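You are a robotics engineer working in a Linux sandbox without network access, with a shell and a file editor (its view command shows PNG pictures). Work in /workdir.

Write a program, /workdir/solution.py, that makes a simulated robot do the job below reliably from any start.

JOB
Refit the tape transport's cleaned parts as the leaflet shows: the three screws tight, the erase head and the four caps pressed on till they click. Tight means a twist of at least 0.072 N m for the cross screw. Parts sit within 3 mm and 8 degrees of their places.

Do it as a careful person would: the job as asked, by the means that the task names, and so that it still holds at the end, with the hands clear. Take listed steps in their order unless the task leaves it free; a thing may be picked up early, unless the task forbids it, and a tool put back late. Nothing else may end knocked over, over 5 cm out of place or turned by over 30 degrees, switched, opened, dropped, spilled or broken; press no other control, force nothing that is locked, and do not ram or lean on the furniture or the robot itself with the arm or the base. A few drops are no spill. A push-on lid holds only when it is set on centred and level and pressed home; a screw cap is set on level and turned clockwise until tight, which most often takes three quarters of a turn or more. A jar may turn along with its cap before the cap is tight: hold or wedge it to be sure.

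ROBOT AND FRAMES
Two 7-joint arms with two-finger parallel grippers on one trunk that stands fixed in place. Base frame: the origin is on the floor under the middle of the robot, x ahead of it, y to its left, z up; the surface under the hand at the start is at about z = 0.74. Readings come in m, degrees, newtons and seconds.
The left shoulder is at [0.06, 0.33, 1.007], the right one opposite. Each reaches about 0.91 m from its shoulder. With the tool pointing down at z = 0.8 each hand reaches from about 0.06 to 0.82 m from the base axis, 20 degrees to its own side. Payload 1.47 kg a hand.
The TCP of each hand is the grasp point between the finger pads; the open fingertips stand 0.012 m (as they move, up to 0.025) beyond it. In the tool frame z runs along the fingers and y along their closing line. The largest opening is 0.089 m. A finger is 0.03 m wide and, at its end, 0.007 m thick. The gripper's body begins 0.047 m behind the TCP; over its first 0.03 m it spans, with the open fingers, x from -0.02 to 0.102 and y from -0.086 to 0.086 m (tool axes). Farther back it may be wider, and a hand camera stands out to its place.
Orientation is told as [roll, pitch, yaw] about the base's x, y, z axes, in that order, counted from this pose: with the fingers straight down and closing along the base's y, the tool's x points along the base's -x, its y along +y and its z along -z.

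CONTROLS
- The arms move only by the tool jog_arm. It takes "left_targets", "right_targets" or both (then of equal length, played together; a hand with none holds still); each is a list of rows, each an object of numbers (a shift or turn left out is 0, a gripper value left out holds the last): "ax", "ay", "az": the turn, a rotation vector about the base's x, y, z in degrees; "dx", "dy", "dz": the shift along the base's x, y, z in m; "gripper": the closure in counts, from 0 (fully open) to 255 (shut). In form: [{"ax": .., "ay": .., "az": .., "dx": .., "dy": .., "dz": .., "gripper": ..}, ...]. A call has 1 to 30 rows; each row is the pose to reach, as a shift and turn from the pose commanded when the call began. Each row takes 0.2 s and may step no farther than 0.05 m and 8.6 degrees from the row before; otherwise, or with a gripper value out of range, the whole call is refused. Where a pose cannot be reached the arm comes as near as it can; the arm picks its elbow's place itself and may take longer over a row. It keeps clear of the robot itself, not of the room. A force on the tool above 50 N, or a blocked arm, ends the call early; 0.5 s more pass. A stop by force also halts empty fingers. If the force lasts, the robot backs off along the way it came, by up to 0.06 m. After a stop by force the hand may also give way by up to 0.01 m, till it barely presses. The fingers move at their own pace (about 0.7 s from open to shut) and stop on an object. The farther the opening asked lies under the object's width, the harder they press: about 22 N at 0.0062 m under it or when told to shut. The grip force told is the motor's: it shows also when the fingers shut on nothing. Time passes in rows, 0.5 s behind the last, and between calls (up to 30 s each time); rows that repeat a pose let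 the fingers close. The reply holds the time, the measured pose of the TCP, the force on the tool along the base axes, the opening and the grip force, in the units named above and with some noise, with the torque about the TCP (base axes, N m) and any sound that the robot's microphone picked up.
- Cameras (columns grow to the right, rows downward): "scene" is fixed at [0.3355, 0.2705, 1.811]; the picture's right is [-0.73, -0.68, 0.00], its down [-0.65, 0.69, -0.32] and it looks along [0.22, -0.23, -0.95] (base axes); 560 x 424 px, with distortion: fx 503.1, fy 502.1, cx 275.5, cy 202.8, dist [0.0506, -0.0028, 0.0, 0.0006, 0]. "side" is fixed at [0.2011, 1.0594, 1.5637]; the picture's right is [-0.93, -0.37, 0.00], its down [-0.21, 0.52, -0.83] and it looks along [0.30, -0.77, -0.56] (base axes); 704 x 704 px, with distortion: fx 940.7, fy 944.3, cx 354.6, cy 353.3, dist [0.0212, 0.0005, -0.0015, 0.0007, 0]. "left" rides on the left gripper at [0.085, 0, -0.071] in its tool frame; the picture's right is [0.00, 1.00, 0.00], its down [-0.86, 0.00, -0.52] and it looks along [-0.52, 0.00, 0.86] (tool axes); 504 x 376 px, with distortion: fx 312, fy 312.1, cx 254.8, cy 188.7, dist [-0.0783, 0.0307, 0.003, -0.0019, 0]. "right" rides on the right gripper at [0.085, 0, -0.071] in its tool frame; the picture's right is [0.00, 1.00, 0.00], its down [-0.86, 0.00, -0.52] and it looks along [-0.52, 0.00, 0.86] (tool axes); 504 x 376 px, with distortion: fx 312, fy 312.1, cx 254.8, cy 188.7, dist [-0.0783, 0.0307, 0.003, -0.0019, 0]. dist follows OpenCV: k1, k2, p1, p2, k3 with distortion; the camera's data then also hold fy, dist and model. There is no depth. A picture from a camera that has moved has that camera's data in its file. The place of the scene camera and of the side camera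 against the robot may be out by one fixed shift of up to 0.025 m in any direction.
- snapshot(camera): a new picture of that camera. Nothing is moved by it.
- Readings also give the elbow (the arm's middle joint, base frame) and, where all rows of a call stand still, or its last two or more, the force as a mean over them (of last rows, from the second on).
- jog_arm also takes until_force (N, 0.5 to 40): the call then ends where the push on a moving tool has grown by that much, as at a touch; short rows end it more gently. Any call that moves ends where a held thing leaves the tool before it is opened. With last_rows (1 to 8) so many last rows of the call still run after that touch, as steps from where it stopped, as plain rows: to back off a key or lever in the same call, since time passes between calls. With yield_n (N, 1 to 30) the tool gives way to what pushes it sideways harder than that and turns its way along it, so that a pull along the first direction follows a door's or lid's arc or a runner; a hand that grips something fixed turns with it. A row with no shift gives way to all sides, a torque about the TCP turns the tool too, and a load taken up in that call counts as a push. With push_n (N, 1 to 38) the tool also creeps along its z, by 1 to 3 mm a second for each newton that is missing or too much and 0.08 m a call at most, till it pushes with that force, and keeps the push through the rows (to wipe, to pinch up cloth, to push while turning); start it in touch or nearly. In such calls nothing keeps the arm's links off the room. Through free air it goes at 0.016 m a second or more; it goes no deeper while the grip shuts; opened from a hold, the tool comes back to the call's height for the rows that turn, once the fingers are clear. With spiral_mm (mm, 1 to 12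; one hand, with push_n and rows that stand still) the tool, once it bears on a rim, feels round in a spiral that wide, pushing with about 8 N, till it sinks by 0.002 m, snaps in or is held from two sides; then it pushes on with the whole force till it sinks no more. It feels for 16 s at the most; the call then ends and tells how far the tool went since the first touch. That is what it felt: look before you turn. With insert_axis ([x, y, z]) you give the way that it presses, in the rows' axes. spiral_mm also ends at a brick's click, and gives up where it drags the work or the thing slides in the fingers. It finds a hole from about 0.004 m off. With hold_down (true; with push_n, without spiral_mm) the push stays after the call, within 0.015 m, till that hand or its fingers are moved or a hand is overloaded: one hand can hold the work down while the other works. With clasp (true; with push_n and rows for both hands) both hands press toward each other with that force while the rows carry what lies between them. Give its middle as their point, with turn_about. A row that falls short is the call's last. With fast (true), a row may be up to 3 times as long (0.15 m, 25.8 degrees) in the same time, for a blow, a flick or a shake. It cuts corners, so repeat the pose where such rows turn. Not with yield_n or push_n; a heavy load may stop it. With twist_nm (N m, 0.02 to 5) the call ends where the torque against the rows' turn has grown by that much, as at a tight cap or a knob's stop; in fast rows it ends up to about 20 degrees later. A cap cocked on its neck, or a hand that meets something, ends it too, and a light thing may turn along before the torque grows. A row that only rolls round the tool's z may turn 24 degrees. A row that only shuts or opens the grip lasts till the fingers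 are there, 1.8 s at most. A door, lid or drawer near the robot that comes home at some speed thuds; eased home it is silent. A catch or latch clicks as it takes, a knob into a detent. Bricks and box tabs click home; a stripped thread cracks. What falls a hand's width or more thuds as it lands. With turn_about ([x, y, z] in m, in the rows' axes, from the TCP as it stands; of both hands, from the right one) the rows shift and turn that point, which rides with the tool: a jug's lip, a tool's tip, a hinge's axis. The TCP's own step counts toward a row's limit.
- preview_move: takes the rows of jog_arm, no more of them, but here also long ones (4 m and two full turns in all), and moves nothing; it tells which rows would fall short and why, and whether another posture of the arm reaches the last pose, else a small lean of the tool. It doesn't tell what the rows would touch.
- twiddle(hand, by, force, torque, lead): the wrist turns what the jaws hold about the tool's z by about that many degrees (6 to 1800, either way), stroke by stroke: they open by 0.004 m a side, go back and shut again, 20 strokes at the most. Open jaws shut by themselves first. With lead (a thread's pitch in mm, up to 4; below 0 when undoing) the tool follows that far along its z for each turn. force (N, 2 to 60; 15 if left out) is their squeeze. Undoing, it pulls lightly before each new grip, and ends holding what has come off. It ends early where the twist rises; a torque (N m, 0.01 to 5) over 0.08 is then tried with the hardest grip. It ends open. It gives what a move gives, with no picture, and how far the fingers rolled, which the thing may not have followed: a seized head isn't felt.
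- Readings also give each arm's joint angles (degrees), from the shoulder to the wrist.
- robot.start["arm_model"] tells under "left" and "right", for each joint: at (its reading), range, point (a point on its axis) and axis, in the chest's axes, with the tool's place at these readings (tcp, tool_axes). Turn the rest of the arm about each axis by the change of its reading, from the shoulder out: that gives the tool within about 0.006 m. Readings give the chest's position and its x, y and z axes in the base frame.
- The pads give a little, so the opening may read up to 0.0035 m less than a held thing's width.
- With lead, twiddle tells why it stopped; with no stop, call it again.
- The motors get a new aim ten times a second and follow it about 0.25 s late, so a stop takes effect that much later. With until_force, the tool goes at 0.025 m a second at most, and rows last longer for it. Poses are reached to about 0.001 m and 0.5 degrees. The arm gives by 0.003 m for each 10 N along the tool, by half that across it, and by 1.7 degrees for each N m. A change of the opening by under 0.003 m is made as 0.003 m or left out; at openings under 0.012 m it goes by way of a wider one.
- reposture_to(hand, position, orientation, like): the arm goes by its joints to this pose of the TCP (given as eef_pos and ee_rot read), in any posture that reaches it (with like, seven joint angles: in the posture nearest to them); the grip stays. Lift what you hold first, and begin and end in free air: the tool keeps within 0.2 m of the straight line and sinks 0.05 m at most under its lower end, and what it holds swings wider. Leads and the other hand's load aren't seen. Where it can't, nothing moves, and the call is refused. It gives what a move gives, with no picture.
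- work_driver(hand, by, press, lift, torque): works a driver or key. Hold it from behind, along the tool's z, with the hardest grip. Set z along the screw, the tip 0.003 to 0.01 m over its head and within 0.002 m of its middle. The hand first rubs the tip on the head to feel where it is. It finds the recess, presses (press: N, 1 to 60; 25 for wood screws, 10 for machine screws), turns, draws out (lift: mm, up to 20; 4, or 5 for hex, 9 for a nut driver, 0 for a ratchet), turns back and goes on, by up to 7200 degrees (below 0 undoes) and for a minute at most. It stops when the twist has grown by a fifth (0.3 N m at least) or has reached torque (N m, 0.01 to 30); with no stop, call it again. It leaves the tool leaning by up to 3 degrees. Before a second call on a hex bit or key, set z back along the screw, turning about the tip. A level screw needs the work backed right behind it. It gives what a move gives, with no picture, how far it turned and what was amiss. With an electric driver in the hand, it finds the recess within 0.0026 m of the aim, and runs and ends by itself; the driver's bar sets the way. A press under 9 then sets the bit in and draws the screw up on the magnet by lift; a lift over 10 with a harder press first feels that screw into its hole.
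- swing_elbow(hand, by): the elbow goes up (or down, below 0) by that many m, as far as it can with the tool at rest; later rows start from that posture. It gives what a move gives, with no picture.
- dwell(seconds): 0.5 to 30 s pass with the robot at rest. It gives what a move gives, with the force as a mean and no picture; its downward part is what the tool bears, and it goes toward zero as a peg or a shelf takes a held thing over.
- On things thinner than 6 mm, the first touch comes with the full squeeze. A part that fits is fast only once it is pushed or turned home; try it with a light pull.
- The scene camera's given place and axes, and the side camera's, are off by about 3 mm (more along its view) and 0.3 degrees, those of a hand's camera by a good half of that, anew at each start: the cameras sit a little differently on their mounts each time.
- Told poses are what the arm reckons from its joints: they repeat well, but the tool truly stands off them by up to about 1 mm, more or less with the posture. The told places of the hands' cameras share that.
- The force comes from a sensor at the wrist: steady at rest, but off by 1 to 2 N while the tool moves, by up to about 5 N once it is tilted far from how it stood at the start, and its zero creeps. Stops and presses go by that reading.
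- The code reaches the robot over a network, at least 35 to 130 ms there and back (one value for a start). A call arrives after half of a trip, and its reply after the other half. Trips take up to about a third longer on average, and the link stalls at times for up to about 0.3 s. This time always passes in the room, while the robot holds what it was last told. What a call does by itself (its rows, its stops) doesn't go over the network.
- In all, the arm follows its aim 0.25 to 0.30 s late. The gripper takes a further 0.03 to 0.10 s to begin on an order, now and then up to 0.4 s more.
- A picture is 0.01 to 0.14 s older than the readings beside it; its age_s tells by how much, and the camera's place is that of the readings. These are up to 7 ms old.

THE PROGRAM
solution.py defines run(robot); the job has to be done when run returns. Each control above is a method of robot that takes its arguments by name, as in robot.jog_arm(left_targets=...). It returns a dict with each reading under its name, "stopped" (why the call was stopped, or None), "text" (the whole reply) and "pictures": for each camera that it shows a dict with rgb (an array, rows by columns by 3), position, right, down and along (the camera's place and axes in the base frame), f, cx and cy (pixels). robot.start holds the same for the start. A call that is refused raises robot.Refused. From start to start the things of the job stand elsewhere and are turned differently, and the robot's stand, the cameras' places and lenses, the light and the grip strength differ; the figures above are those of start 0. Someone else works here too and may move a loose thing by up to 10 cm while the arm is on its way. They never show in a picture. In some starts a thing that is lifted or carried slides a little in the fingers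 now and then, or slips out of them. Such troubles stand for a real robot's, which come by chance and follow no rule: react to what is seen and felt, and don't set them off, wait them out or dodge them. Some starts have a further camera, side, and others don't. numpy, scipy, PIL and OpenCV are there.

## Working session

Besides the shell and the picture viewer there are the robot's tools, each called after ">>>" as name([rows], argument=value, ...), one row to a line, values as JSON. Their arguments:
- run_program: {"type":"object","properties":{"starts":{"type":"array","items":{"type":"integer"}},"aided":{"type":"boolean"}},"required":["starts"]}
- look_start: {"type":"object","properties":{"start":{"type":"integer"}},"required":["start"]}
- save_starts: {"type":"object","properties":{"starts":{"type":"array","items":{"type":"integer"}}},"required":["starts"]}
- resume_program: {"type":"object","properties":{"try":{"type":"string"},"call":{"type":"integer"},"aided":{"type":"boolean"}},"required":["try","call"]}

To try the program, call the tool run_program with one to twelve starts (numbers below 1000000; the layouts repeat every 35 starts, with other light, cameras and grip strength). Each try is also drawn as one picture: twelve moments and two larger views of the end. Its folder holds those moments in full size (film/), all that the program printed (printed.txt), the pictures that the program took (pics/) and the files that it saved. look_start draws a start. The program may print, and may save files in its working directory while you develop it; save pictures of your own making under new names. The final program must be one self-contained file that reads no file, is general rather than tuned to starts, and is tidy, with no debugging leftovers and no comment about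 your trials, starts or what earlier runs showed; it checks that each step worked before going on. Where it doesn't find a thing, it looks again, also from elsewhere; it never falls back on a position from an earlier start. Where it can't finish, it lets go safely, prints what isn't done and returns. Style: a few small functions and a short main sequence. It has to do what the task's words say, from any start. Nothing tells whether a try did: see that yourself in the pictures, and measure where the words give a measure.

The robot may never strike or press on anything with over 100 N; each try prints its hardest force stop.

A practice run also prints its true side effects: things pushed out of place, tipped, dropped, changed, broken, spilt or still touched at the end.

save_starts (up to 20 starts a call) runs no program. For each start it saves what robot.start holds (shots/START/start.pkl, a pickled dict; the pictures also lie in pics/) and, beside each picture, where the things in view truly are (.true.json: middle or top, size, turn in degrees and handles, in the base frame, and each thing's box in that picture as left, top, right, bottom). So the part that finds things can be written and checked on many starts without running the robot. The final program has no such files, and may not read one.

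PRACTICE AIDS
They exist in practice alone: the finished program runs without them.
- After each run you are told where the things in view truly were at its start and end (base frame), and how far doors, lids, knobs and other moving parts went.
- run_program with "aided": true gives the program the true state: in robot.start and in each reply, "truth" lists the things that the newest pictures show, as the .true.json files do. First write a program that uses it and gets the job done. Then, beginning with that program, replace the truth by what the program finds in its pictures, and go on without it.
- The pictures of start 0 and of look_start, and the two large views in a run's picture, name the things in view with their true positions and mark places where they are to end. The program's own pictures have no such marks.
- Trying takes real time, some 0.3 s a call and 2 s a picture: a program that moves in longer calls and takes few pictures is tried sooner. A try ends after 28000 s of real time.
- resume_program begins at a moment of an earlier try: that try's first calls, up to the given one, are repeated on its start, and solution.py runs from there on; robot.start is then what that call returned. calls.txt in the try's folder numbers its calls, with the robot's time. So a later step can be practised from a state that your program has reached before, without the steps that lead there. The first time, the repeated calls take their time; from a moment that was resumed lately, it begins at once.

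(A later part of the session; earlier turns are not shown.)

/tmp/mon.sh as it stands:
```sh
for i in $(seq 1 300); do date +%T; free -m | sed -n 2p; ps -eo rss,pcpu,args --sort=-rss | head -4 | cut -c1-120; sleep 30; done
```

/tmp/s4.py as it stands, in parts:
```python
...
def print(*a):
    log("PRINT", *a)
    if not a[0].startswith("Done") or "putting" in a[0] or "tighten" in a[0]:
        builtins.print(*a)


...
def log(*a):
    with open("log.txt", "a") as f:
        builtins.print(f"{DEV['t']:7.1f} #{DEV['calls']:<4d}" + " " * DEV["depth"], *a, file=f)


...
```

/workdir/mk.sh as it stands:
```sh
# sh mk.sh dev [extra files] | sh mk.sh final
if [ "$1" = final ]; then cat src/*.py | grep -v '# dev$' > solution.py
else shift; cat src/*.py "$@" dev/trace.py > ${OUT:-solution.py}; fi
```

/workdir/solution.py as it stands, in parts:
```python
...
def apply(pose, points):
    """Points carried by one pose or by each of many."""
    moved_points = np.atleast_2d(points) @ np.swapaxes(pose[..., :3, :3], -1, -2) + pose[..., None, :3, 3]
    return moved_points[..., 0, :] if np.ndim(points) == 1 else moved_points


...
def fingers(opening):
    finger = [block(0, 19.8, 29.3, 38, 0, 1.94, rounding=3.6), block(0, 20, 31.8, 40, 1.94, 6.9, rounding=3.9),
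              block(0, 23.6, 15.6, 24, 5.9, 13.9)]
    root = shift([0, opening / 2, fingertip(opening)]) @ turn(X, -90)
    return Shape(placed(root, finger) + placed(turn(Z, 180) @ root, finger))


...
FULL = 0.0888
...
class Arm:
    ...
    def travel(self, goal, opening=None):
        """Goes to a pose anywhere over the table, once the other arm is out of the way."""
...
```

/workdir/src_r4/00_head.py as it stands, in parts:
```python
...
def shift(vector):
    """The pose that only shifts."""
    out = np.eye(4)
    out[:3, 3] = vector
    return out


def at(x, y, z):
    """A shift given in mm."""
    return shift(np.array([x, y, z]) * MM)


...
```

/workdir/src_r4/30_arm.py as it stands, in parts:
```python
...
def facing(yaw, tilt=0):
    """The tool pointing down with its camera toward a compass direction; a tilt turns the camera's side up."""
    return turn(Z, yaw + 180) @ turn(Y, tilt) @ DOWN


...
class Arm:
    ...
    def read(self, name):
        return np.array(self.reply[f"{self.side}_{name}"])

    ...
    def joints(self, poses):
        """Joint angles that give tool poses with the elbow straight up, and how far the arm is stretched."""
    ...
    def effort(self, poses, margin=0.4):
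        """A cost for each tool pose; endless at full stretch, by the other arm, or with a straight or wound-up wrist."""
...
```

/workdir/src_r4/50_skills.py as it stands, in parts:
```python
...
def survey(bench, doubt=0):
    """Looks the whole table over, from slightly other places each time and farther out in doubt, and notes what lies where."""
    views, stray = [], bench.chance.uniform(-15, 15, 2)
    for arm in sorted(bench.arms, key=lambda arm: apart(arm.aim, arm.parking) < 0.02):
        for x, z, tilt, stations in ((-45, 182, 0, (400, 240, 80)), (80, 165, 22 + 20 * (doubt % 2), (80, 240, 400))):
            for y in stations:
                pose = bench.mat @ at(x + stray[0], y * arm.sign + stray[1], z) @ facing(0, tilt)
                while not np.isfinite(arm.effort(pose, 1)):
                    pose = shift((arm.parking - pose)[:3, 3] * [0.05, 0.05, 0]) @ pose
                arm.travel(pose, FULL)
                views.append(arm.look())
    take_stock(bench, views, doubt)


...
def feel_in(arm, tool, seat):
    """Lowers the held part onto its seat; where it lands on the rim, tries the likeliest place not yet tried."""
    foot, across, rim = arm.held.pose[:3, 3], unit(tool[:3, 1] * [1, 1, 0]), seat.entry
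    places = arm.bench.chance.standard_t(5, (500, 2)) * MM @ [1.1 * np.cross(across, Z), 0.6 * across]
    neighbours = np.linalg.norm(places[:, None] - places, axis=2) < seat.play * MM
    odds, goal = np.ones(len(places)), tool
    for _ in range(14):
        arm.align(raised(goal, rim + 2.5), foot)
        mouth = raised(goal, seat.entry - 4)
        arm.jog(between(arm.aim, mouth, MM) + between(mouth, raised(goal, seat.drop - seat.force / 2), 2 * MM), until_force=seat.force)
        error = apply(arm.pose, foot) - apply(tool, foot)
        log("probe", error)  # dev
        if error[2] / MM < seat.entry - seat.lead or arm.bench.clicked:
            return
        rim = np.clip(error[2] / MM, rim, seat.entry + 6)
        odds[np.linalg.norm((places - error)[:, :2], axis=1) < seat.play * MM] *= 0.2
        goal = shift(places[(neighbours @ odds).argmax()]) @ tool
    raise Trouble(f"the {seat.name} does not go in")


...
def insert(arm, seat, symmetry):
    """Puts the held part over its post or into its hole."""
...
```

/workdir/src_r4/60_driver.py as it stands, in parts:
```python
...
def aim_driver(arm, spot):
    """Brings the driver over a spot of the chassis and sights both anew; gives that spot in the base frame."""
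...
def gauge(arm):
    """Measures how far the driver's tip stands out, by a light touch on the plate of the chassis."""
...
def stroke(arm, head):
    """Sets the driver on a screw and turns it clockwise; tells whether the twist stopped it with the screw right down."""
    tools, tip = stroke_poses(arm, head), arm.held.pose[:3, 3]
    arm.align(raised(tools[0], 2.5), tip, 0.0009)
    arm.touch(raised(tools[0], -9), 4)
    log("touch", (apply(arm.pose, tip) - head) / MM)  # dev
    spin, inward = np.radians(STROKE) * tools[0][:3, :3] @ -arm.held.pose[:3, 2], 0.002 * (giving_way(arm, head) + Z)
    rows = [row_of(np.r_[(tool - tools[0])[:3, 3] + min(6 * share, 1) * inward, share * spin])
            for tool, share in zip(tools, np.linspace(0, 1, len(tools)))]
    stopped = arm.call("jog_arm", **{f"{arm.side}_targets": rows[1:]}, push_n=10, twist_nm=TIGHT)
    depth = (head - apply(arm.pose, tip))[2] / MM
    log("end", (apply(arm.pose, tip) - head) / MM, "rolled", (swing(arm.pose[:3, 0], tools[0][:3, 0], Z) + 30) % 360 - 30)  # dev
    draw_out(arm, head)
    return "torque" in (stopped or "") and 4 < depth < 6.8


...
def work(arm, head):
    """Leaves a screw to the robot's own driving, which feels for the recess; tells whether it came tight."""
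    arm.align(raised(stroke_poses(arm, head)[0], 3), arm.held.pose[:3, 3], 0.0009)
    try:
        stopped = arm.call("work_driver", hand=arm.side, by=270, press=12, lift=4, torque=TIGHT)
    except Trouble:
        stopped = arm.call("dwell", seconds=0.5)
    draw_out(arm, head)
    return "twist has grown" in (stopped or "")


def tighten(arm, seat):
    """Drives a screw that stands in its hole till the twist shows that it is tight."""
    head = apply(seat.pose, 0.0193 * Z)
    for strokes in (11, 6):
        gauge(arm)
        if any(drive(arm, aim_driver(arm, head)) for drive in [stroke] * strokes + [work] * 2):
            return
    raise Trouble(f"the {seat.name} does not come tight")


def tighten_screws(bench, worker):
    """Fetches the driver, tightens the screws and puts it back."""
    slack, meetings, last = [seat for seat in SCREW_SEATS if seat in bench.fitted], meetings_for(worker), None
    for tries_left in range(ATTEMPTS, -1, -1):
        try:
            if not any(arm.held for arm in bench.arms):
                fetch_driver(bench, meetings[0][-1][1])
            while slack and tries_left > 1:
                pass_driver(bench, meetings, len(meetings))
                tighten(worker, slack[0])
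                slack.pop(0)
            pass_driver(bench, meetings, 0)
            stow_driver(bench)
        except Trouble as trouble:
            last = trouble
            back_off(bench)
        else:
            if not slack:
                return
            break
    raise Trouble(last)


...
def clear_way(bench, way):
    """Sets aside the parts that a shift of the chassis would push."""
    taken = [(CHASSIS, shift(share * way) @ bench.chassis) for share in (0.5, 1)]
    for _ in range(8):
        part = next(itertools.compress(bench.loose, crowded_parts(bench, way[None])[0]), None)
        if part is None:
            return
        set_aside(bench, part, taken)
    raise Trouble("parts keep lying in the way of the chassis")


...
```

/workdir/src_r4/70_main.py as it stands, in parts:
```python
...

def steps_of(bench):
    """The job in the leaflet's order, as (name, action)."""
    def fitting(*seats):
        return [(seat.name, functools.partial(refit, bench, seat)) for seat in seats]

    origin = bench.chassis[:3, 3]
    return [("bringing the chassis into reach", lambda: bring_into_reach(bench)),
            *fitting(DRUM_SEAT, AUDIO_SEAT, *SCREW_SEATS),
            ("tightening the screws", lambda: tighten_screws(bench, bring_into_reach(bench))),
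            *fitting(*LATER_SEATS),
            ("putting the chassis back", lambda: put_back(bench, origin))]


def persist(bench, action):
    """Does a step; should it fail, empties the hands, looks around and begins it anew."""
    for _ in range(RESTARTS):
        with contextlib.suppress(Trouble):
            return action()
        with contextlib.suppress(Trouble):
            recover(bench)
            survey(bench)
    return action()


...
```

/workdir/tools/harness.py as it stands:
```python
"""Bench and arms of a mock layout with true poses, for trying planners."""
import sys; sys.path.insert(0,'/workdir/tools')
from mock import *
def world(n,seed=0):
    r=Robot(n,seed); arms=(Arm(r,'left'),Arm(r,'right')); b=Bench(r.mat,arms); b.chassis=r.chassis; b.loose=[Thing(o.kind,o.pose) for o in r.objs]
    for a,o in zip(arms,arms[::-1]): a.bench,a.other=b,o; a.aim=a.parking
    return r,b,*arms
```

>>> run_program(starts=[35,37,61,55,52,56,57,58,62,65,67,18])

```text
start 35: the program ran to its end; ended at 1873 s after 1085 calls; force stops 0; side effects: mech reel0 is still touched; picture: runs/031_start35/film.png
truly, at the start (base frame, m): tape transport chassis middle [0.617, -0.059, 0.781], turned -69.0 degrees; thrust washer middle [0.613, 0.13, 0.756], turned -90.0 degrees; supply reel table middle [0.703, 0.13, 0.759], turned -90.0 degrees; thrust washer middle [0.613, 0.19, 0.756], turned -90.0 degrees; take-up reel table middle [0.735, 0.245, 0.759], turned -172.0 degrees; idler wheel middle [0.605, 0.317, 0.754], turned -103.0 degrees; pinch roller middle [0.555, 0.257, 0.758], turned -121.0 degrees; guide roller middle [0.496, 0.17, 0.759], turned 86.0 degrees; guide roller middle [0.533, 0.14, 0.759], turned -141.0 degrees; guide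 roller middle [0.49, 0.273, 0.759], turned 42.0 degrees; head drum middle [0.596, 0.424, 0.746], turned 125.0 degrees; audio head middle [0.784, -0.156, 0.756], turned -55.0 degrees; retaining cap middle [0.684, -0.458, 0.753], turned 41.0 degrees; retaining cap middle [0.752, -0.434, 0.753], turned -28.0 degrees; retaining cap middle [0.645, -0.337, 0.753], turned 158.0 degrees; retaining cap middle [0.603, -0.504, 0.745], turned -23.0 degrees
truly, at the end (base frame, m): tape transport chassis middle [0.618, -0.058, 0.781], turned -69.0 degrees; thrust washer middle [0.594, -0.129, 0.783], turned -135.0 degrees; supply reel table middle [0.553, -0.021, 0.795], turned -110.0 degrees; thrust washer middle [0.553, -0.021, 0.783], turned -124.0 degrees; take-up reel table middle [0.735, 0.246, 0.759], turned -172.0 degrees; idler wheel middle [0.605, 0.318, 0.754], turned -103.0 degrees; pinch roller middle [0.555, 0.258, 0.758], turned -121.0 degrees; guide roller middle [0.711, -0.13, 0.793], turned 28.0 degrees; guide roller middle [0.604, 0.014, 0.793], turned -165.0 degrees; guide roller middle [0.633, -0.083, 0.793], turned -117.0 degrees; head drum middle [0.65, -0.025, 0.802], turned 111.0 degrees; audio head middle [0.689, -0.082, 0.802], turned -68.0 degrees; retaining cap middle [0.685, -0.457, 0.753], turned 41.0 degrees; retaining cap middle [0.753, -0.433, 0.753], turned -28.0 degrees; retaining cap middle [0.646, -0.336, 0.753], turned 158.0 degrees; retaining cap middle [0.603, -0.504, 0.745], turned -23.0 degrees
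Done: tightening the screws.
time up

start 37: the program ran to its end; ended at 1966 s after 1138 calls; force stops 0; side effects: none; picture: runs/031_start37/film.png
truly, at the start (base frame, m): tape transport chassis middle [0.663, -0.16, 0.781], turned -90.0 degrees; thrust washer middle [0.613, 0.03, 0.756], turned -90.0 degrees; supply reel table middle [0.706, 0.053, 0.759], turned -96.0 degrees; thrust washer middle [0.613, 0.09, 0.756], turned -90.0 degrees; take-up reel table middle [0.689, 0.146, 0.759], turned 87.0 degrees; idler wheel middle [0.693, 0.327, 0.746], turned 53.0 degrees; pinch roller middle [0.584, -0.01, 0.758], turned 66.0 degrees; guide roller middle [0.463, -0.138, 0.751], turned 108.0 degrees; guide roller middle [0.536, 0.029, 0.759], turned 171.0 degrees; guide roller middle [0.498, 0.194, 0.759], turned -166.0 degrees; head drum middle [0.703, 0.22, 0.754], turned -90.0 degrees; audio head middle [0.683, -0.318, 0.764], turned -15.0 degrees; retaining cap middle [0.669, -0.468, 0.753], turned -151.0 degrees; retaining cap middle [0.782, -0.473, 0.745], turned 115.0 degrees; retaining cap middle [0.664, -0.608, 0.745], turned -161.0 degrees; retaining cap middle [0.595, -0.337, 0.753], turned 107.0 degrees
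truly, at the end (base frame, m): tape transport chassis middle [0.664, -0.159, 0.781], turned -90.0 degrees; thrust washer middle [0.617, -0.101, 0.783], turned -87.0 degrees; supply reel table middle [0.617, -0.101, 0.795], turned -125.0 degrees; thrust washer middle [0.617, -0.217, 0.783], turned -76.0 degrees; take-up reel table middle [0.617, -0.217, 0.795], turned -123.0 degrees; idler wheel middle [0.693, 0.327, 0.746], turned 53.0 degrees; pinch roller middle [0.676, -0.259, 0.792], turned 85.0 degrees; guide roller middle [0.67, -0.187, 0.793], turned 120.0 degrees; guide roller middle [0.676, -0.087, 0.793], turned 150.0 degrees; guide roller middle [0.727, -0.259, 0.793], turned 148.0 degrees; head drum middle [0.706, -0.139, 0.802], turned -90.0 degrees; audio head middle [0.723, -0.207, 0.802], turned -89.0 degrees; retaining cap middle [0.67, -0.467, 0.753], turned -151.0 degrees; retaining cap middle [0.782, -0.473, 0.745], turned 115.0 degrees; retaining cap middle [0.664, -0.608, 0.745], turned -161.0 degrees; retaining cap middle [0.596, -0.336, 0.753], turned 107.0 degrees
Done: tightening the screws.
time up

start 61: the simulator could not run this start; take another

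start 55: the simulator could not run this start; take another

start 52: the simulator could not run this start; take another

start 56: the simulator could not run this start; take another

start 57: the program ran to its end; ended at 1918 s after 1068 calls; force stops 1, the hardest at 50 N; side effects: none; picture: runs/031_start57/film.png
truly, at the start (base frame, m): tape transport chassis middle [0.663, -0.01, 0.781], turned -90.0 degrees; thrust washer middle [0.613, 0.18, 0.756], turned -90.0 degrees; supply reel table middle [0.711, 0.171, 0.759], turned -87.0 degrees; thrust washer middle [0.613, 0.24, 0.756], turned -90.0 degrees; take-up reel table middle [0.582, 0.471, 0.751], turned 180.0 degrees; idler wheel middle [0.642, 0.371, 0.754], turned -27.0 degrees; pinch roller middle [0.587, 0.367, 0.758], turned 58.0 degrees; guide roller middle [0.36, 0.246, 0.751], turned -63.0 degrees; guide roller middle [0.509, 0.325, 0.759], turned -80.0 degrees; guide roller middle [0.423, 0.342, 0.751], turned -163.0 degrees; head drum middle [0.726, 0.439, 0.751], turned -62.0 degrees; audio head middle [0.78, -0.059, 0.756], turned 113.0 degrees; retaining cap middle [0.592, -0.17, 0.753], turned -125.0 degrees; retaining cap middle [0.754, -0.362, 0.753], turned 28.0 degrees; retaining cap middle [0.738, -0.256, 0.753], turned -153.0 degrees; retaining cap middle [0.657, -0.404, 0.753], turned -46.0 degrees
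truly, at the end (base frame, m): tape transport chassis middle [0.603, -0.025, 0.781], turned -89.0 degrees; thrust washer middle [0.612, 0.18, 0.756], turned -90.0 degrees; supply reel table middle [0.71, 0.171, 0.759], turned -87.0 degrees; thrust washer middle [0.612, 0.24, 0.756], turned -90.0 degrees; take-up reel table middle [0.582, 0.471, 0.751], turned 180.0 degrees; idler wheel middle [0.641, 0.371, 0.754], turned -27.0 degrees; pinch roller middle [0.586, 0.367, 0.758], turned 58.0 degrees; guide roller middle [0.36, 0.246, 0.751], turned -63.0 degrees; guide roller middle [0.614, 0.047, 0.793], turned -104.0 degrees; guide roller middle [0.61, -0.053, 0.793], turned 94.0 degrees; head drum middle [0.644, -0.005, 0.802], turned -89.0 degrees; audio head middle [0.662, -0.072, 0.802], turned -89.0 degrees; retaining cap middle [0.591, -0.17, 0.753], turned -125.0 degrees; retaining cap middle [0.753, -0.362, 0.753], turned 28.0 degrees; retaining cap middle [0.737, -0.256, 0.753], turned -153.0 degrees; retaining cap middle [0.656, -0.404, 0.753], turned -46.0 degrees
Done: tightening the screws.
time up

start 58: the simulator could not run this start; take another

start 62: the program ran to its end; ended at 1924 s after 1083 calls; force stops 0; side effects: none; picture: runs/031_start62/film.png
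truly, at the start (base frame, m): tape transport chassis middle [0.663, -0.06, 0.781], turned -90.0 degrees; thrust washer middle [0.613, 0.13, 0.756], turned -90.0 degrees; supply reel table middle [0.708, 0.305, 0.759], turned 23.0 degrees; thrust washer middle [0.613, 0.19, 0.756], turned -90.0 degrees; take-up reel table middle [0.703, 0.225, 0.759], turned -90.0 degrees; idler wheel middle [0.56, 0.399, 0.746], turned -68.0 degrees; pinch roller middle [0.707, 0.134, 0.758], turned -179.0 degrees; guide roller middle [0.468, 0.146, 0.751], turned 81.0 degrees; guide roller middle [0.5, -0.115, 0.759], turned 60.0 degrees; guide roller middle [0.402, 0.108, 0.751], turned -178.0 degrees; head drum middle [0.669, 0.424, 0.746], turned -9.0 degrees; audio head middle [0.756, -0.436, 0.764], turned 11.0 degrees; retaining cap middle [0.793, -0.264, 0.745], turned 164.0 degrees; retaining cap middle [0.725, -0.272, 0.753], turned 86.0 degrees; retaining cap middle [0.689, -0.361, 0.753], turned 74.0 degrees; retaining cap middle [0.626, -0.203, 0.753], turned -163.0 degrees
truly, at the end (base frame, m): tape transport chassis middle [0.625, -0.063, 0.781], turned -87.0 degrees; thrust washer middle [0.613, 0.131, 0.756], turned -90.0 degrees; supply reel table middle [0.708, 0.306, 0.759], turned 23.0 degrees; thrust washer middle [0.613, 0.191, 0.756], turned -90.0 degrees; take-up reel table middle [0.703, 0.226, 0.759], turned -90.0 degrees; idler wheel middle [0.56, 0.399, 0.746], turned -68.0 degrees; pinch roller middle [0.707, 0.135, 0.758], turned -179.0 degrees; guide roller middle [0.633, -0.091, 0.793], turned 86.0 degrees; guide roller middle [0.692, -0.16, 0.793], turned 17.0 degrees; guide roller middle [0.633, 0.009, 0.793], turned 162.0 degrees; head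 drum middle [0.666, -0.042, 0.802], turned -87.0 degrees; audio head middle [0.685, -0.108, 0.802], turned -87.0 degrees; retaining cap middle [0.793, -0.264, 0.745], turned 164.0 degrees; retaining cap middle [0.725, -0.271, 0.753], turned 86.0 degrees; retaining cap middle [0.689, -0.36, 0.753], turned 74.0 degrees; retaining cap middle [0.626, -0.202, 0.753], turned -163.0 degrees
Done: tightening the screws.
time up

start 65: the program ran to its end; ended at 401 s after 250 calls; force stops 0; side effects: none; picture: runs/031_start65/film.png
truly, at the start (base frame, m): tape transport chassis middle [0.568, -0.031, 0.781], turned -83.0 degrees; thrust washer middle [0.613, 0.18, 0.756], turned -90.0 degrees; supply reel table middle [0.703, 0.18, 0.759], turned -90.0 degrees; thrust washer middle [0.613, 0.24, 0.756], turned -90.0 degrees; take-up reel table middle [0.687, 0.298, 0.759], turned 42.0 degrees; idler wheel middle [0.586, 0.427, 0.751], turned 35.0 degrees; pinch roller middle [0.753, 0.335, 0.758], turned -89.0 degrees; guide roller middle [0.466, 0.31, 0.751], turned 87.0 degrees; guide roller middle [0.436, 0.176, 0.751], turned -120.0 degrees; guide roller middle [0.468, 0.368, 0.751], turned -100.0 degrees; head drum middle [0.72, 0.433, 0.752], turned 48.0 degrees; audio head middle [0.756, -0.459, 0.756], turned -142.0 degrees; retaining cap middle [0.638, -0.37, 0.753], turned 25.0 degrees; retaining cap middle [0.678, -0.26, 0.753], turned 37.0 degrees; retaining cap middle [0.583, -0.29, 0.753], turned -104.0 degrees; retaining cap middle [0.761, -0.312, 0.753], turned 40.0 degrees
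truly, at the end (base frame, m): tape transport chassis middle [0.568, -0.031, 0.781], turned -83.0 degrees; thrust washer middle [0.613, 0.18, 0.756], turned -90.0 degrees; supply reel table middle [0.703, 0.18, 0.759], turned -90.0 degrees; thrust washer middle [0.613, 0.24, 0.756], turned -90.0 degrees; take-up reel table middle [0.687, 0.298, 0.759], turned 42.0 degrees; idler wheel middle [0.586, 0.427, 0.751], turned 35.0 degrees; pinch roller middle [0.753, 0.335, 0.758], turned -89.0 degrees; guide roller middle [0.466, 0.31, 0.751], turned 87.0 degrees; guide roller middle [0.436, 0.176, 0.751], turned -120.0 degrees; guide roller middle [0.468, 0.368, 0.751], turned -100.0 degrees; head drum middle [0.608, -0.006, 0.802], turned -83.0 degrees; audio head middle [0.632, -0.071, 0.802], turned -82.0 degrees; retaining cap middle [0.638, -0.37, 0.753], turned 25.0 degrees; retaining cap middle [0.678, -0.26, 0.753], turned 37.0 degrees; retaining cap middle [0.583, -0.29, 0.753], turned -104.0 degrees; retaining cap middle [0.761, -0.312, 0.753], turned 40.0 degrees
CRASH

start 67: the program ran to its end; ended at 1940 s after 1078 calls; force stops 0; side effects: mech erase is still touched; picture: runs/031_start67/film.png
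truly, at the start (base frame, m): tape transport chassis middle [0.663, -0.06, 0.781], turned -90.0 degrees; thrust washer middle [0.613, 0.13, 0.756], turned -90.0 degrees; supply reel table middle [0.73, 0.126, 0.759], turned 141.0 degrees; thrust washer middle [0.613, 0.19, 0.756], turned -90.0 degrees; take-up reel table middle [0.575, 0.375, 0.758], turned 61.0 degrees; idler wheel middle [0.554, 0.217, 0.754], turned -179.0 degrees; pinch roller middle [0.566, 0.28, 0.758], turned 106.0 degrees; guide roller middle [0.525, -0.058, 0.759], turned -10.0 degrees; guide roller middle [0.514, 0.259, 0.759], turned -165.0 degrees; guide roller middle [0.459, 0.1, 0.751], turned 178.0 degrees; head drum middle [0.716, 0.382, 0.752], turned -172.0 degrees; audio head middle [0.669, -0.214, 0.764], turned -8.0 degrees; retaining cap middle [0.655, -0.414, 0.753], turned -14.0 degrees; retaining cap middle [0.736, -0.303, 0.753], turned -73.0 degrees; retaining cap middle [0.661, -0.509, 0.745], turned 34.0 degrees; retaining cap middle [0.752, -0.336, 0.753], turned 98.0 degrees
truly, at the end (base frame, m): tape transport chassis middle [0.625, -0.064, 0.781], turned -87.0 degrees; thrust washer middle [0.613, 0.131, 0.756], turned -90.0 degrees; supply reel table middle [0.73, 0.127, 0.759], turned 141.0 degrees; thrust washer middle [0.613, 0.191, 0.756], turned -90.0 degrees; take-up reel table middle [0.575, 0.376, 0.758], turned 62.0 degrees; idler wheel middle [0.554, 0.217, 0.754], turned -179.0 degrees; pinch roller middle [0.566, 0.28, 0.758], turned 106.0 degrees; guide roller middle [0.62, 0.25, 0.759], turned 11.0 degrees; guide roller middle [0.514, 0.259, 0.759], turned -165.0 degrees; guide roller middle [0.459, 0.1, 0.751], turned 178.0 degrees; head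 drum middle [0.666, -0.043, 0.802], turned 93.0 degrees; audio head middle [0.685, -0.11, 0.802], turned -86.0 degrees; retaining cap middle [0.655, -0.413, 0.753], turned -14.0 degrees; retaining cap middle [0.736, -0.302, 0.753], turned -73.0 degrees; retaining cap middle [0.661, -0.509, 0.745], turned 34.0 degrees; retaining cap middle [0.752, -0.335, 0.753], turned 98.0 degrees
Done: tightening the screws.
time up

start 18: the simulator could not run this start; take another
```

```bash
cd /workdir; sh mk.sh final; head -12 /tmp/mon.txt; sed -n 120,132p /tmp/mon.txt; for d in runs/031_start*; do echo $d $(ls -l --time-style=+%T $d/snap_000* | awk '{print $6}') $(ls -l --time-style=+%T $d/log.txt | awk '{print $6}') $(tail -n2 $d/log.txt | cut -c1-70| tr '\n' ' '); done; grep -A14 CRASH runs/031_start65/log.txt | cut -c1-200
```

```text
22:00:21
Mem:            3984         389        3447          13         377        3595
  RSS %CPU COMMAND
14904  0.3 /process_api --firecracker-init --addr 0.0.0.0:2024 --max-ws-buffer-size 32768 --block-local-connections --lo
 4168  0.0 sh /tmp/mon.sh
22:00:51
Mem:            3984         340        3496          13         378        3644
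  RSS %CPU COMMAND
14904  0.3 /process_api --firecracker-init --addr 0.0.0.0:2024 --max-ws-buffer-size 32768 --block-local-connections --lo
 4168  0.0 sh /tmp/mon.sh
22:10:21
Mem:            3984        2227        1569          13         420        1756
  RSS %CPU COMMAND
22:10:51
Mem:            3984        2249        1563          13         405        1735
  RSS %CPU COMMAND
runs/031_start18 22:06:31 22:16:39 204.4 #128 . L jog_ 2 {} [578.8, 114.0, 802.9] F[0.9, -1.1, 0.3] 205.6 #130 survey . 1
runs/031_start35 22:03:16 00:11:11 1872.8 #1085 peak MB 242 1872.8 #1085 end; real 7685 cpu 134
runs/031_start37 22:04:52 00:12:47 1965.5 #1138 peak MB 245 1965.5 #1138 end; real 7688 cpu 132
runs/031_start52 22:06:28 22:38:37 634.9 #372 locate . screw 634.9 #372 survey . 1
runs/031_start55 22:04:33 22:39:35 635.1 #370 inspect . head drum [610.8, 523.1, 745.9] 671.7 #378 survey . 1
runs/031_start56 22:03:17 22:51:32 751.7 #459 locate . screwdriver 751.7 #459 survey . 1
runs/031_start57 22:03:09 00:11:04 1917.7 #1068 peak MB 241 1917.7 #1068 end; real 7686 cpu 153
runs/031_start58 22:06:20 22:47:27 776.9 #475 locate . screwdriver 776.9 #475 survey . 1
runs/031_start61 22:03:18 22:10:38 149.9 #82 . R jog_ 2 {} [583.0, -528.2, 816.6] F[0.1, -0.1, 0.3 151.2 #84 survey . 1
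runs/031_start62 22:04:48 00:12:38 1924.1 #1083 peak MB 256 1924.1 #1083 end; real 7682 cpu 160
runs/031_start65 22:06:15 22:26:59 400.8 #250 end; real 1258 cpu 64
runs/031_start67 22:04:48 00:12:35 1940.2 #1078 peak MB 252 1940.2 #1078 end; real 7681 cpu 203
  400.8 #250  CRASH Traceback (most recent call last):
  File "solution.py", line 1492, in bring
    stop = carry(bench, part, goals_for(bench, part, seat), whim)
  File "solution.py", line 1454, in carry
    move = plan(bench, part, goals, whim)
  File "solution.py", line 1970, in outer
    out = inner(*a, **k)
  File "solution.py", line 1174, in plan
    ends += [holding(stop) for stop in stops[len(goals):]]
             ~~~~~~~^^^^^^
  File "solution.py", line 1167, in holding
    return room.holding(kind, raised(bench.home(stop), stop.drop), 0, RELEASE_BY) + (stop not in goals[:1])
                                                                                     ^^^^^^^^^^^^^^^^^^^^^
ValueError: The truth value of an array with more than one element is ambiguous. Use a.any() or a.all()
```

```bash
cd /workdir && for s in 35 37 57 62 67 65 61 55 52 56 58 18; do echo "== $s"; grep "PRINT\|!!" runs/031_start$s/log.txt | sed 's/ PRINT Done://; s/#[0-9]* *//; s/  */ /g' | cut -c1-110 | tr '\n' ';'; echo; done
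```

```text
== 35
 54.1 bringing the chassis into reach.; 127.2 head drum.; 169.7 audio head.; 272.8 !! Trouble the audio head's screw does not go in ; 364.5 audio head's screw.; 388.8 !! Trouble the fingers met something beside the screw ; 432.5 left drum screw.; 513.9 right drum screw.; 1438.3 tightening the screws.; 1535.8 erase head.; 1607.5 left guide.; 1666.6 middle guide.; 1732.4 right guide.; 1782.3 supply washer.; 1825.7 take-up washer.; 1872.8 !! TimeUp Traceback (most recent call last):; 1872.8 PRINT time up;
== 37
 56.5 bringing the chassis into reach.; 140.4 head drum.; 186.6 audio head.; 277.2 audio head's screw.; 354.0 left drum screw.; 437.8 right drum screw.; 1424.3 tightening the screws.; 1528.6 erase head.; 1589.5 left guide.; 1638.0 middle guide.; 1701.4 right guide.; 1746.0 supply washer.; 1789.9 take-up washer.; 1840.9 supply reel.; 1904.0 take-up reel.; 1953.1 pinch roller.; 1965.5 !! TimeUp Traceback (most recent call last):; 1965.5 PRINT time up;
== 57
 171.6 bringing the chassis into reach.; 286.2 head drum.; 346.7 audio head.; 435.9 audio head's screw.; 519.1 left drum screw.; 606.7 right drum screw.; 1282.3 !! Trouble the right arm has no free way ; 1721.8 tightening the screws.; 1809.9 erase head.; 1865.5 left guide.; 1914.2 middle guide.; 1917.7 !! TimeUp Traceback (most recent call last):; 1917.7 PRINT time up;
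== 62
 150.1 bringing the chassis into reach.; 214.6 head drum.; 262.7 audio head.; 348.2 audio head's screw.; 427.7 left drum screw.; 438.9 !! OutOfReach no hand can get at the screw ; 558.2 right drum screw.; 1657.3 tightening the screws.; 1753.6 erase head.; 1804.1 left guide.; 1851.2 middle guide.; 1910.3 right guide.; 1924.1 !! TimeUp Traceback (most recent call last):; 1924.1 PRINT time up;
== 67
 211.6 bringing the chassis into reach.; 319.8 head drum.; 341.5 !! Trouble the right arm stopped: stopped in row 4 (right hand): the held thing left the tool; the comm; 461.7 audio head.; 484.7 !! Trouble the right arm stopped: stopped in row 5 (right hand): the held thing left the tool; the comm; 632.1 audio head's screw.; 716.5 left drum screw.; 802.5 right drum screw.; 1862.8 tightening the screws.; 1940.2 !! TimeUp Traceback (most recent call last):; 1940.2 PRINT time up;
== 65
 54.1 bringing the chassis into reach.; 160.8 head drum.; 208.3 audio head.; 289.8 audio head's screw.; 368.0 left drum screw.; 390.4 !! Trouble the fingers did not find the screw ; 400.8 !! ValueError The truth value of an array with more than one element is ambiguous. Use a.any() or a.all;
== 61
 60.7 bringing the chassis into reach.; 139.2 head drum.;
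== 55
 478.6 !! Trouble parts keep lying in the way of the chassis ; 635.1 bringing the chassis into reach.;
== 52
 195.8 bringing the chassis into reach.; 254.5 !! Trouble the left arm stopped: stopped in row 7 (left hand): the held thing left the tool; the comman; 367.6 head drum.; 425.3 audio head.; 544.0 audio head's screw.; 634.9 left drum screw.;
== 56
 56.5 bringing the chassis into reach.; 185.7 !! Trouble the head drum does not go in ; 240.3 head drum.; 416.0 !! Trouble the audio head does not go in ; 473.6 audio head.; 582.0 audio head's screw.; 651.8 left drum screw.; 729.5 right drum screw.; 751.7 !! Trouble the right arm stopped: stopped in row 4 (right hand): the held thing left the tool; the comm;
== 58
 186.7 bringing the chassis into reach.; 253.0 head drum.; 302.1 audio head.; 348.6 audio head's screw.; 436.4 left drum screw.; 461.5 !! Trouble the fingers met something beside the screw ; 486.7 !! Trouble the fingers met something beside the screw ; 608.7 !! Trouble the fingers met something beside the screw ; 629.1 !! Trouble the fingers met something beside the screw ; 756.2 right drum screw.; 775.0 !! Trouble the right arm stopped: stopped in row 4 (right hand): the held thing left the tool; the comm;
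== 18
 108.6 !! Trouble the fingers did not find the thrust washer ; 108.6 washer test.; 151.3 head drum.; 195.0 supply washer.;
```

```bash
cd /workdir && pkill -f mon.sh; grep -n "while " src/*.py; for s in 61 18 56; do tail -n2 runs/031_start$s/moves.txt | cut -c1-150; done; cat > /tmp/dbg3.py <<'E'
import sys; sys.path.insert(0,'/workdir/tools')
from harness import *
for n in (26,18,22):
  r,b,L,R=world(n)
  for arm in (L,R):
    for tilt in (22,32,42):
      o=[]
      for y in (80,240,400):
        pose=b.mat@at(80,y*arm.sign,165)@facing(0,tilt)
        for k in range(100):
            if np.isfinite(arm.effort(pose,1)): break
            pose=shift((arm.parking-pose)[:3,3]*[.05,.05,0])@pose
        p0=b.mat@at(80,y*arm.sign,165)@facing(0,tilt); J,s=arm.joints(p0)
        o.append((k,int(J[4]),int(J[5]),round(float(s),2)))
      print(n,arm.side,tilt,o)
E
timeout 60 python /tmp/dbg3.py
```

```text
src/50_skills.py:26:                while not np.isfinite(arm.effort(pose, 1)):
src/50_skills.py:70:        while bench.hints.get(kind):
src/60_driver.py:69:    while step := int(np.sign(count - bench.handovers)):
src/60_driver.py:169:            while slack and tries_left > 1:
src/70_main.py:35:        while steps:
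162.1 91 r jog_arm 4 [571.0, -131.8, 930.4, 180.0, 0.0, -0.2] [8.8, 17.0, 13.9, 101.9, -4.6, 61.6, 24.5] [0.1, -0.4, 0.2] 0.0888 485
164.2 92 r jog_arm 3 [571.0, -130.6, 930.3, 180.0, 0.0, -0.2] [8.9, 17.1, 13.9, 101.8, -4.6, 61.6, 24.6] [-0.2, -0.4, 0.2] 0.0888 489
221.1 141 l jog_arm 6 [696.1, -14.5, 913.5, 179.7, -41.6, 0.5] [41.7, 34.4, -13.5, 93.1, -39.7, 21.8, 66.5] [-0.7, 0.1, -1.2] 0.089 653
222.3 142 l jog_arm 3 [695.8, -15.3, 913.3, 179.9, -41.8, 0.4] [41.9, 34.5, -13.7, 93.2, -40.0, 21.7, 66.9] [-0.8, -0.6, -1.2] 0.089 655
765.1 470 r jog_arm 6 [674.8, -20.3, 913.2, 180.0, -41.8, -0.9] [64.6, 34.1, -40.5, 105.6, -11.4, 12.3, 47.5] [0.2, 0.4, -0.3] 0.0887 2938
766.4 471 r jog_arm 3 [674.5, -20.2, 912.7, 180.0, -41.8, -0.9] [64.8, 34.1, -40.6, 105.7, -11.4, 12.1, 47.6] [0.1, 0.2, -0.5] 0.0887 2940
26 left 22 [(0, -14, 44, 0.57), (0, -9, 34, 0.51), (0, 0, 31, 0.49)]
26 left 32 [(0, -29, 30, 0.54), (0, -22, 18, 0.48), (99, 1, 13, 0.46)]
26 left 42 [(0, -53, 22, 0.52), (99, -90, 12, 0.5), (99, 161, 20, 0.55)]
26 right 22 [(0, -11, 35, 0.52), (0, -2, 31, 0.49), (0, 8, 33, 0.51)]
26 right 32 [(0, -25, 21, 0.49), (99, -5, 14, 0.46), (99, 20, 17, 0.47)]
26 right 42 [(99, -69, 12, 0.49), (99, -138, 17, 0.53), (99, 99, 12, 0.51)]
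18 left 22 [(0, -15, 49, 0.6), (0, -11, 36, 0.53), (0, -2, 31, 0.49)]
18 left 32 [(0, -28, 35, 0.57), (0, -26, 21, 0.5), (99, -7, 14, 0.46)]
18 left 42 [(0, -50, 27, 0.55), (99, -65, 12, 0.49), (99, -132, 16, 0.53)]
18 right 22 [(0, -8, 33, 0.51), (0, 1, 31, 0.49), (0, 10, 35, 0.52)]
18 right 32 [(0, -21, 18, 0.48), (99, 3, 13, 0.46), (0, 24, 20, 0.49)]
18 right 42 [(99, -95, 12, 0.5), (99, 147, 18, 0.54), (99, 73, 12, 0.49)]
22 left 22 [(0, -13, 40, 0.55), (0, -6, 32, 0.5), (0, 4, 31, 0.5)]
22 left 32 [(0, -28, 26, 0.52), (99, -16, 16, 0.47), (99, 10, 14, 0.46)]
22 left 42 [(99, -56, 17, 0.5), (99, -110, 13, 0.51), (99, 123, 15, 0.52)]
22 right 22 [(0, -13, 38, 0.54), (0, -5, 31, 0.5), (0, 5, 31, 0.5)]
22 right 32 [(0, -27, 24, 0.51), (99, -13, 15, 0.46), (99, 13, 15, 0.46)]
22 right 42 [(99, -58, 16, 0.5), (99, -117, 14, 0.52), (99, 117, 14, 0.52)]
```

```bash
cd /workdir && for s in 35 37 57 62 67; do echo "== $s"; python - $s <<'E'
import sys,re
L=open(f'/workdir/runs/031_start{sys.argv[1]}/log.txt').read().split('\n'); out=''
for i,l in enumerate(L):
    if ' tighten ' in l: out+='\n'+l.split()[0]+' '+l.split()[4]+': '
    elif re.search(r' touch \[',l): out+='t%.1f'%float(re.findall(r'-?\d+\.\d*',l.split('touch')[1])[2])
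    elif re.search(r' end \[',l):
        v=re.findall(r'-?\d+\.\d*',l.split(' end')[1]); out+='>%.1f/%d%s '%(float(v[2]),float(v[3]),'T'*('torque' in L[i-1]))
    elif ' work R' in l or ' work L' in l: out+='WORK '
    elif '-> True' in l and out and 'tighten' not in l: out+='OK '
    elif 'gauge' in l: out+='g '
    elif 'stow_driver' in l: out+='\nstow '+l.split()[0]
print(out.strip())
E
done; for s in 56 58; do grep -B7 -A3 "held thing left" runs/031_start$s/log.txt | tail -n 12 | cut -c1-210; done
```

```text
== 35
581.2 audio: g t-2.1>-3.5/243 t-2.7>-4.2/244 t-2.8>-4.1/244 t-3.2>-4.6/244 t-3.9>-5.2/244 t-4.2>-5.5/244 t-4.8>-6.2/244 t-5.2>-6.6/202T OK 
803.5 left: g t-2.0>-3.6/245 t-2.9>-4.4/245 t-3.4>-4.6/245 t-3.9>-5.4/246 t-4.2>-5.8/246 t-4.5>-5.9/247 t-4.9>-6.3/247 t-5.3>-6.4/247 t-5.8>-6.6/85T OK 
1044.1 right: g t-2.0>-3.3/248 t-2.6>-4.0/248 t-3.3>-4.4/249 t-3.5>-4.9/249 t-4.1>-5.3/249 t-4.6>-5.8/249 t-5.2>-6.8/249 t-5.9>-7.3/249 t-6.6>-7.7/75T t-4.9>-7.7/179T t-7.7>-7.9/5T WORK OK 
stow 1423.6
== 37
506.5 audio: g t-1.8>-3.5/244 t-2.6>-4.1/244 t-3.0>-4.3/244 t-3.1>-4.5/244 t-3.6>-5.0/244 t-4.2>-5.4/244 t-4.5>-5.8/244 t-4.6>-6.2/188T OK 
726.7 left: g t-2.0>-3.6/244 t-2.8>-4.5/244 t-3.1>-4.6/245 t-3.6>-5.2/245 t-4.0>-6.0/245 t-4.6>-6.1/246 t-5.1>-6.4/246 t-5.6>-7.1/223T t-6.4>-7.5/46T t-6.1>-7.5/55T t-6.2>-7.4/62T WORK OK 
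1036.4 right: g t-2.0>-3.6/247 t-2.4>-3.9/248 t-3.1>-4.4/248 t-3.5>-5.2/249 t-4.1>-5.7/249 t-4.8>-6.3/250 t-5.1>-6.4/250 t-5.7>-7.1/250 t-6.4>-7.3/83T t-7.6>-7.8/7T t-8.7>-8.2/249 WORK OK 
stow 1408.3
== 57
677.2 audio: g t-2.0>-3.7/243 t-2.5>-4.2/243 t-2.9>-4.4/243 t-3.5>-4.7/90 t-4.1>-5.0/244 t-4.2>-5.6/244 t-4.8>-6.0/244 t-5.0>-6.6/244 t-5.4>-6.7/164T OK 
917.7 left: g t-2.2>-3.8/245 t-2.9>-4.3/245 t-3.2>-4.8/245 t-3.9>-5.5/246 t-4.5>-6.3/246 t-4.9>-6.9/246 t-5.9>-7.9/247 t-6.7>-9.0/247 t-7.7>-8.7/66T t-7.7>-8.6/75T t-7.9>-9.0/83T WORK WORK g 
1282.3 left: g t-6.2>-6.4/7T OK 
1305.8 right: g t-2.3>-4.0/249 t-3.0>-4.9/250 t-3.7>-5.4/250 t-4.4>-5.9/251 t-5.0>-6.5/251 t-5.6>-7.2/252 t-6.6>-8.4/252 t-7.5>-9.1/253 t-8.0>-9.0/71T t-8.6>-9.7/74T t-8.6>-40.0/152T WORK OK 
stow 1705.5
== 62
628.5 audio: g t-2.1>-3.4/244 t-2.3>-3.7/244 t-2.7>-3.9/243 t-3.6>-4.8/244 t-3.9>-5.4/244 t-4.2>-5.7/244 t-4.7>-6.3/244 t-5.2>-6.7/239T OK 
853.5 left: g t-1.9>-3.4/244 t-2.3>-3.9/245 t-2.6>-4.1/245 t-3.3>-4.9/245 t-3.9>-5.1/245 t-4.4>-5.8/246 t-5.1>-6.2/245 t-5.5>-6.9/237T t-6.0>-7.0/59T t-8.9>-7.6/245 t-6.3>-7.3/69T WORK WORK OK 
1243.7 right: g t-2.1>-3.6/245 t-2.6>-4.5/245 t-3.1>-5.2/246 t-4.0>-5.6/246 t-4.9>-6.5/246 t-5.5>-7.2/247 t-6.4>-7.9/246 t-7.1>-8.7/247 t-7.4>-8.5/77T t-7.4>-8.7/86T t-8.0>-8.9/9T WORK WORK g t-5.4>-6.4/18T OK 
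stow 1641.4
== 67
871.5 audio: g t-2.1>-3.5/244 t-2.3>-3.9/244 t1.5>-0.0/244 t2.4>0.9/244 t2.1>0.7/243 t1.6>0.0/244 t3.1>2.4/243 t0.7>-0.5/161T t0.7>-0.6/77T t0.4>-0.6/85T t0.1>-0.5/5T WORK OK 
1154.8 left: g t0.9>0.3/243 t1.1>-0.2/244 t0.5>-0.9/243 t4.4>3.0/244 t5.1>2.3/244 t5.0>3.1/244 t6.3>5.4/244 t5.4>3.2/244 t2.5>2.4/16T t5.1>2.0/205T t2.9>2.0/35T WORK WORK OK 
1516.8 right: g t-2.2>-3.8/244 t-2.6>-4.2/244 t-3.3>-4.7/244 t-3.5>-5.3/244 t-4.0>-5.9/244 t-4.6>-6.4/245 t-5.2>-6.9/245 t-5.8>-7.1/236T t-0.7>-3.6/151T t-2.7>-3.9/68T t-2.9>-4.1/78T OK 
stow 1847.9
  738.1 #452     -> <screwdriver [510.8, -332.4, 755.3, 0.0, 86.9, 88.8] [0.4, 1.75, 1.0]> 
  738.1 #452    pick <screwdriver [510.8, -332.4, 755.3, 0.0, 86.9, 88.8] [0.4, 1.75, 1.0]> R [513.4, -208.5, 777.0, 180.0, 3.1, -91.2] <screwdriver [125.0, 0.0, 15.0, 0.0, -90.0, 0.0] []> 0.0315 0.046
  745.3 #455     . R jog_ 10 {'until_force': 5} [513.1, -208.9, 780.6] F[0.3, 0.0, -0.2] T[0.01, 0.04, 0.01] w45.5/0.0 
  747.1 #456     . R jog_ 6 {'until_force': 3} [513.5, -209.0, 775.9] F[0.2, 0.1, -0.5] T[-0.01, 0.02, 0.0] w45.5/0.0 
  748.9 #457     . R jog_ 2 {} [513.7, -208.6, 777.5] F[-0.6, -0.2, 1.9] T[0.01, 0.05, 0.01] w30.7/28.2 
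  750.3 #458   pass_driver . (.) 1
  750.3 #458    hand_over . . 1
  751.7 #459     . R jog_ 6 {} [491.6, -96.2, 910.7] F[0.0, 0.3, -0.6] T[0.01, -0.01, 0.01] w0.0/20.3 stopped in row 4 (right hand): the held thing left the tool; the commanded pose is now the measured one
  751.7 #459     !! Trouble the right arm stopped: stopped in row 4 (right hand): the held thing left the tool; the commanded pose is now the measured one 
  751.7 #459   fetch_driver . [125.0, 0.0, 15.0, 0.0, -90.0, 0.0]
  751.7 #459    locate . screwdriver
  751.7 #459     survey . 1
  762.7 #466      . R swin 0 {'by': 0.2} [525.9, -324.6, 807.6] F[0.9, -1.0, 1.2] T[0.22, 0.16, -0.04] w88.5/0.1 right hand out of reach, approached as far as the arm can: row 1
  763.9 #468      -> <screwdriver [573.4, -431.3, 755.3, 0.0, 86.9, 89.6] [0.4, 1.68, 1.0]> 
  763.9 #468     -> <screwdriver [573.4, -431.3, 755.3, 0.0, 86.9, 89.6] [0.4, 1.68, 1.0]> 
  763.9 #468    pick <screwdriver [573.4, -431.3, 755.3, 0.0, 86.9, 89.6] [0.4, 1.68, 1.0]> R [574.8, -262.4, 779.6, 180.0, 3.1, -90.5] <screwdriver [170.0, 0.0, 15.0, 0.0, -90.0, 0.0] []> 0.0315 0.046
  770.5 #471     . R jog_ 10 {'until_force': 5} [574.6, -262.3, 783.8] F[0.5, -1.0, 1.1] T[0.16, 0.08, -0.02] w46.0/0.1 
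  772.3 #472     . R jog_ 6 {'until_force': 3} [574.8, -262.3, 779.2] F[0.6, -1.1, 0.9] T[0.17, 0.09, -0.02] w46.0/0.0 
  773.4 #473     . R jog_ 2 {} [574.7, -262.3, 779.2] F[0.7, -1.0, 0.9] T[0.19, 0.11, -0.02] w33.5/28.3 
  775.0 #474     . R jog_ 4 {} [574.2, -262.3, 815.4] F[0.7, -1.2, 0.7] T[0.2, 0.11, -0.02] w0.0/22.5 stopped in row 4 (right hand): the held thing left the tool; the commanded pose is now the measured one
  775.0 #474     !! Trouble the right arm stopped: stopped in row 4 (right hand): the held thing left the tool; the commanded pose is now the measured one 
  776.9 #475   fetch_driver . [170.0, 0.0, 15.0, 0.0, -90.0, 0.0]
  776.9 #475    locate . screwdriver
  776.9 #475     survey . 1
```

```bash
cd /workdir && python - <<'E'
def sub(p,a,b):
    s=open(p).read(); assert a in s,(p,a); open(p,'w').write(s.replace(a,b))
sub('src/50_skills.py','''        for x, z, tilt, stations in ((-45, 182, 0, (400, 240, 80)), (80, 165, 22 + 20 * (doubt % 2), (80, 240, 400))):
            for y in stations:
                pose = bench.mat @ at(x + stray[0], y * arm.sign + stray[1], z) @ facing(0, tilt)
                while not np.isfinite(arm.effort(pose, 1)):
                    pose = shift((arm.parking - pose)[:3, 3] * [0.05, 0.05, 0]) @ pose
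                arm.travel(pose, FULL)
''','''        for x, z, tilt, stations in ((-45, 182, 0, (400, 240, 80)), (80 + 30 * (doubt % 2), 165, 22, (80, 240, 400))):
            for y in stations:
                pose = bench.mat @ at(x + stray[0], y * arm.sign + stray[1], z) @ facing(0, tilt)
                nearer = np.array([shift((arm.parking - pose)[:3, 3] * [share, share, 0]) @ pose for share in np.linspace(0, 1, 21)])
                arm.travel(nearer[np.isfinite(arm.effort(nearer, 1)).argmax()], FULL)
''')
sub('src/40_plan.py','(stop not in goals[:1])','(stop is not goals[0])')
sub('src/60_driver.py','''    """Sets the driver on a screw and turns it clockwise; tells whether the twist stopped it with the screw right down."""''',
'''    """Sets the driver on a screw and turns it clockwise.

    Tells whether the twist stopped it with the screw right down, and whether the driver may have slid in the fingers."""''')
sub('src/60_driver.py','''    return "torque" in (stopped or "") and 4 < depth < 6.8
''','''    twisted = "torque" in (stopped or "")
    return twisted and 5 < depth < 10, twisted or not 2 < depth < 8
''')
sub('src/60_driver.py','''which feels for the recess; tells whether it came tight."""''','''which feels for the recess; tells the same as a stroke."""''')
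sub('src/60_driver.py','''    return "twist has grown" in (stopped or "")
''','''    return "twist has grown" in (stopped or ""), True
''')
sub('src/60_driver.py','''    head = apply(seat.pose, 0.0193 * Z)
    for strokes in (11, 6):
        gauge(arm)
        if any(drive(arm, aim_driver(arm, head)) for drive in [stroke] * strokes + [work] * 2):
            return
''','''    head, slid = apply(seat.pose, 0.0193 * Z), True
    for drive in [stroke] * 12 + [work] * 2 + [stroke] * 6 + [work] * 2:
        if slid:
            gauge(arm)
        tight, slid = drive(arm, aim_driver(arm, head))
        if tight:
            return
''')
sub('src/60_driver.py','    for _ in range(8):\n        part = next','    for _ in range(14):\n        part = next')
sub('src/70_main.py','''        with contextlib.suppress(Trouble):
            return action()
        with contextlib.suppress(Trouble):
''','''        with contextlib.suppress(*MISHAPS):
            return action()
        with contextlib.suppress(*MISHAPS):
''')
sub('src/70_main.py','    except Trouble as trouble:','    except MISHAPS as trouble:')
sub('src/70_main.py','''        with contextlib.suppress(Trouble):
            action()''','''        with contextlib.suppress(*MISHAPS):
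            action()''')
sub('src/70_main.py','''
def steps_of''','''
MISHAPS = Trouble, ValueError, LookupError  # The last two come from searches that find nothing.


def steps_of''')
E
sh mk.sh final; cp solution.py /tmp/f1.py; cat > /tmp/dbg4.py <<'E'
import sys; sys.path.insert(0,'/workdir/tools')
from harness import *
for n in range(35):
  r,b,L,R=world(n); bad=0
  for arm in (L,R):
    for x,z,tilt in((-45,182,0),(80,165,22),(110,165,22)):
      for y in (80,240,400):
       for sx in(-15,15):
        for sy in(-15,15):
          pose=b.mat@at(x+sx,y*arm.sign+sy,z)@facing(0,tilt)
          nearer=np.array([shift((arm.parking-pose)[:3,3]*[s,s,0])@pose for s in np.linspace(0,1,21)])
          bad+=not np.isfinite(arm.effort(nearer,1)).any()
  print(n,bad,end='; ',flush=True)
E
(nohup timeout 700 python tools/mock.py /tmp/f1.py 23 > /tmp/m23.txt 2>&1 &) ; timeout 40 python /tmp/dbg4.py; echo
```

```text
0 0; 1 0; 2 0; 3 0; 4 0; 5 0; 6 0; 7 0; 8 0; 9 0; 10 0; 11 0; 12 0; 13 0; 14 0; 15 0; 16 0; 17 0; 18 0; 19 0; 20 0; 21 0; 22 0; 23 0; 24 0; 25 0; 26 0; 27 0; 28 0; 29 0; 30 0; 31 0; 32 0; 33 0; 34 0; 
```

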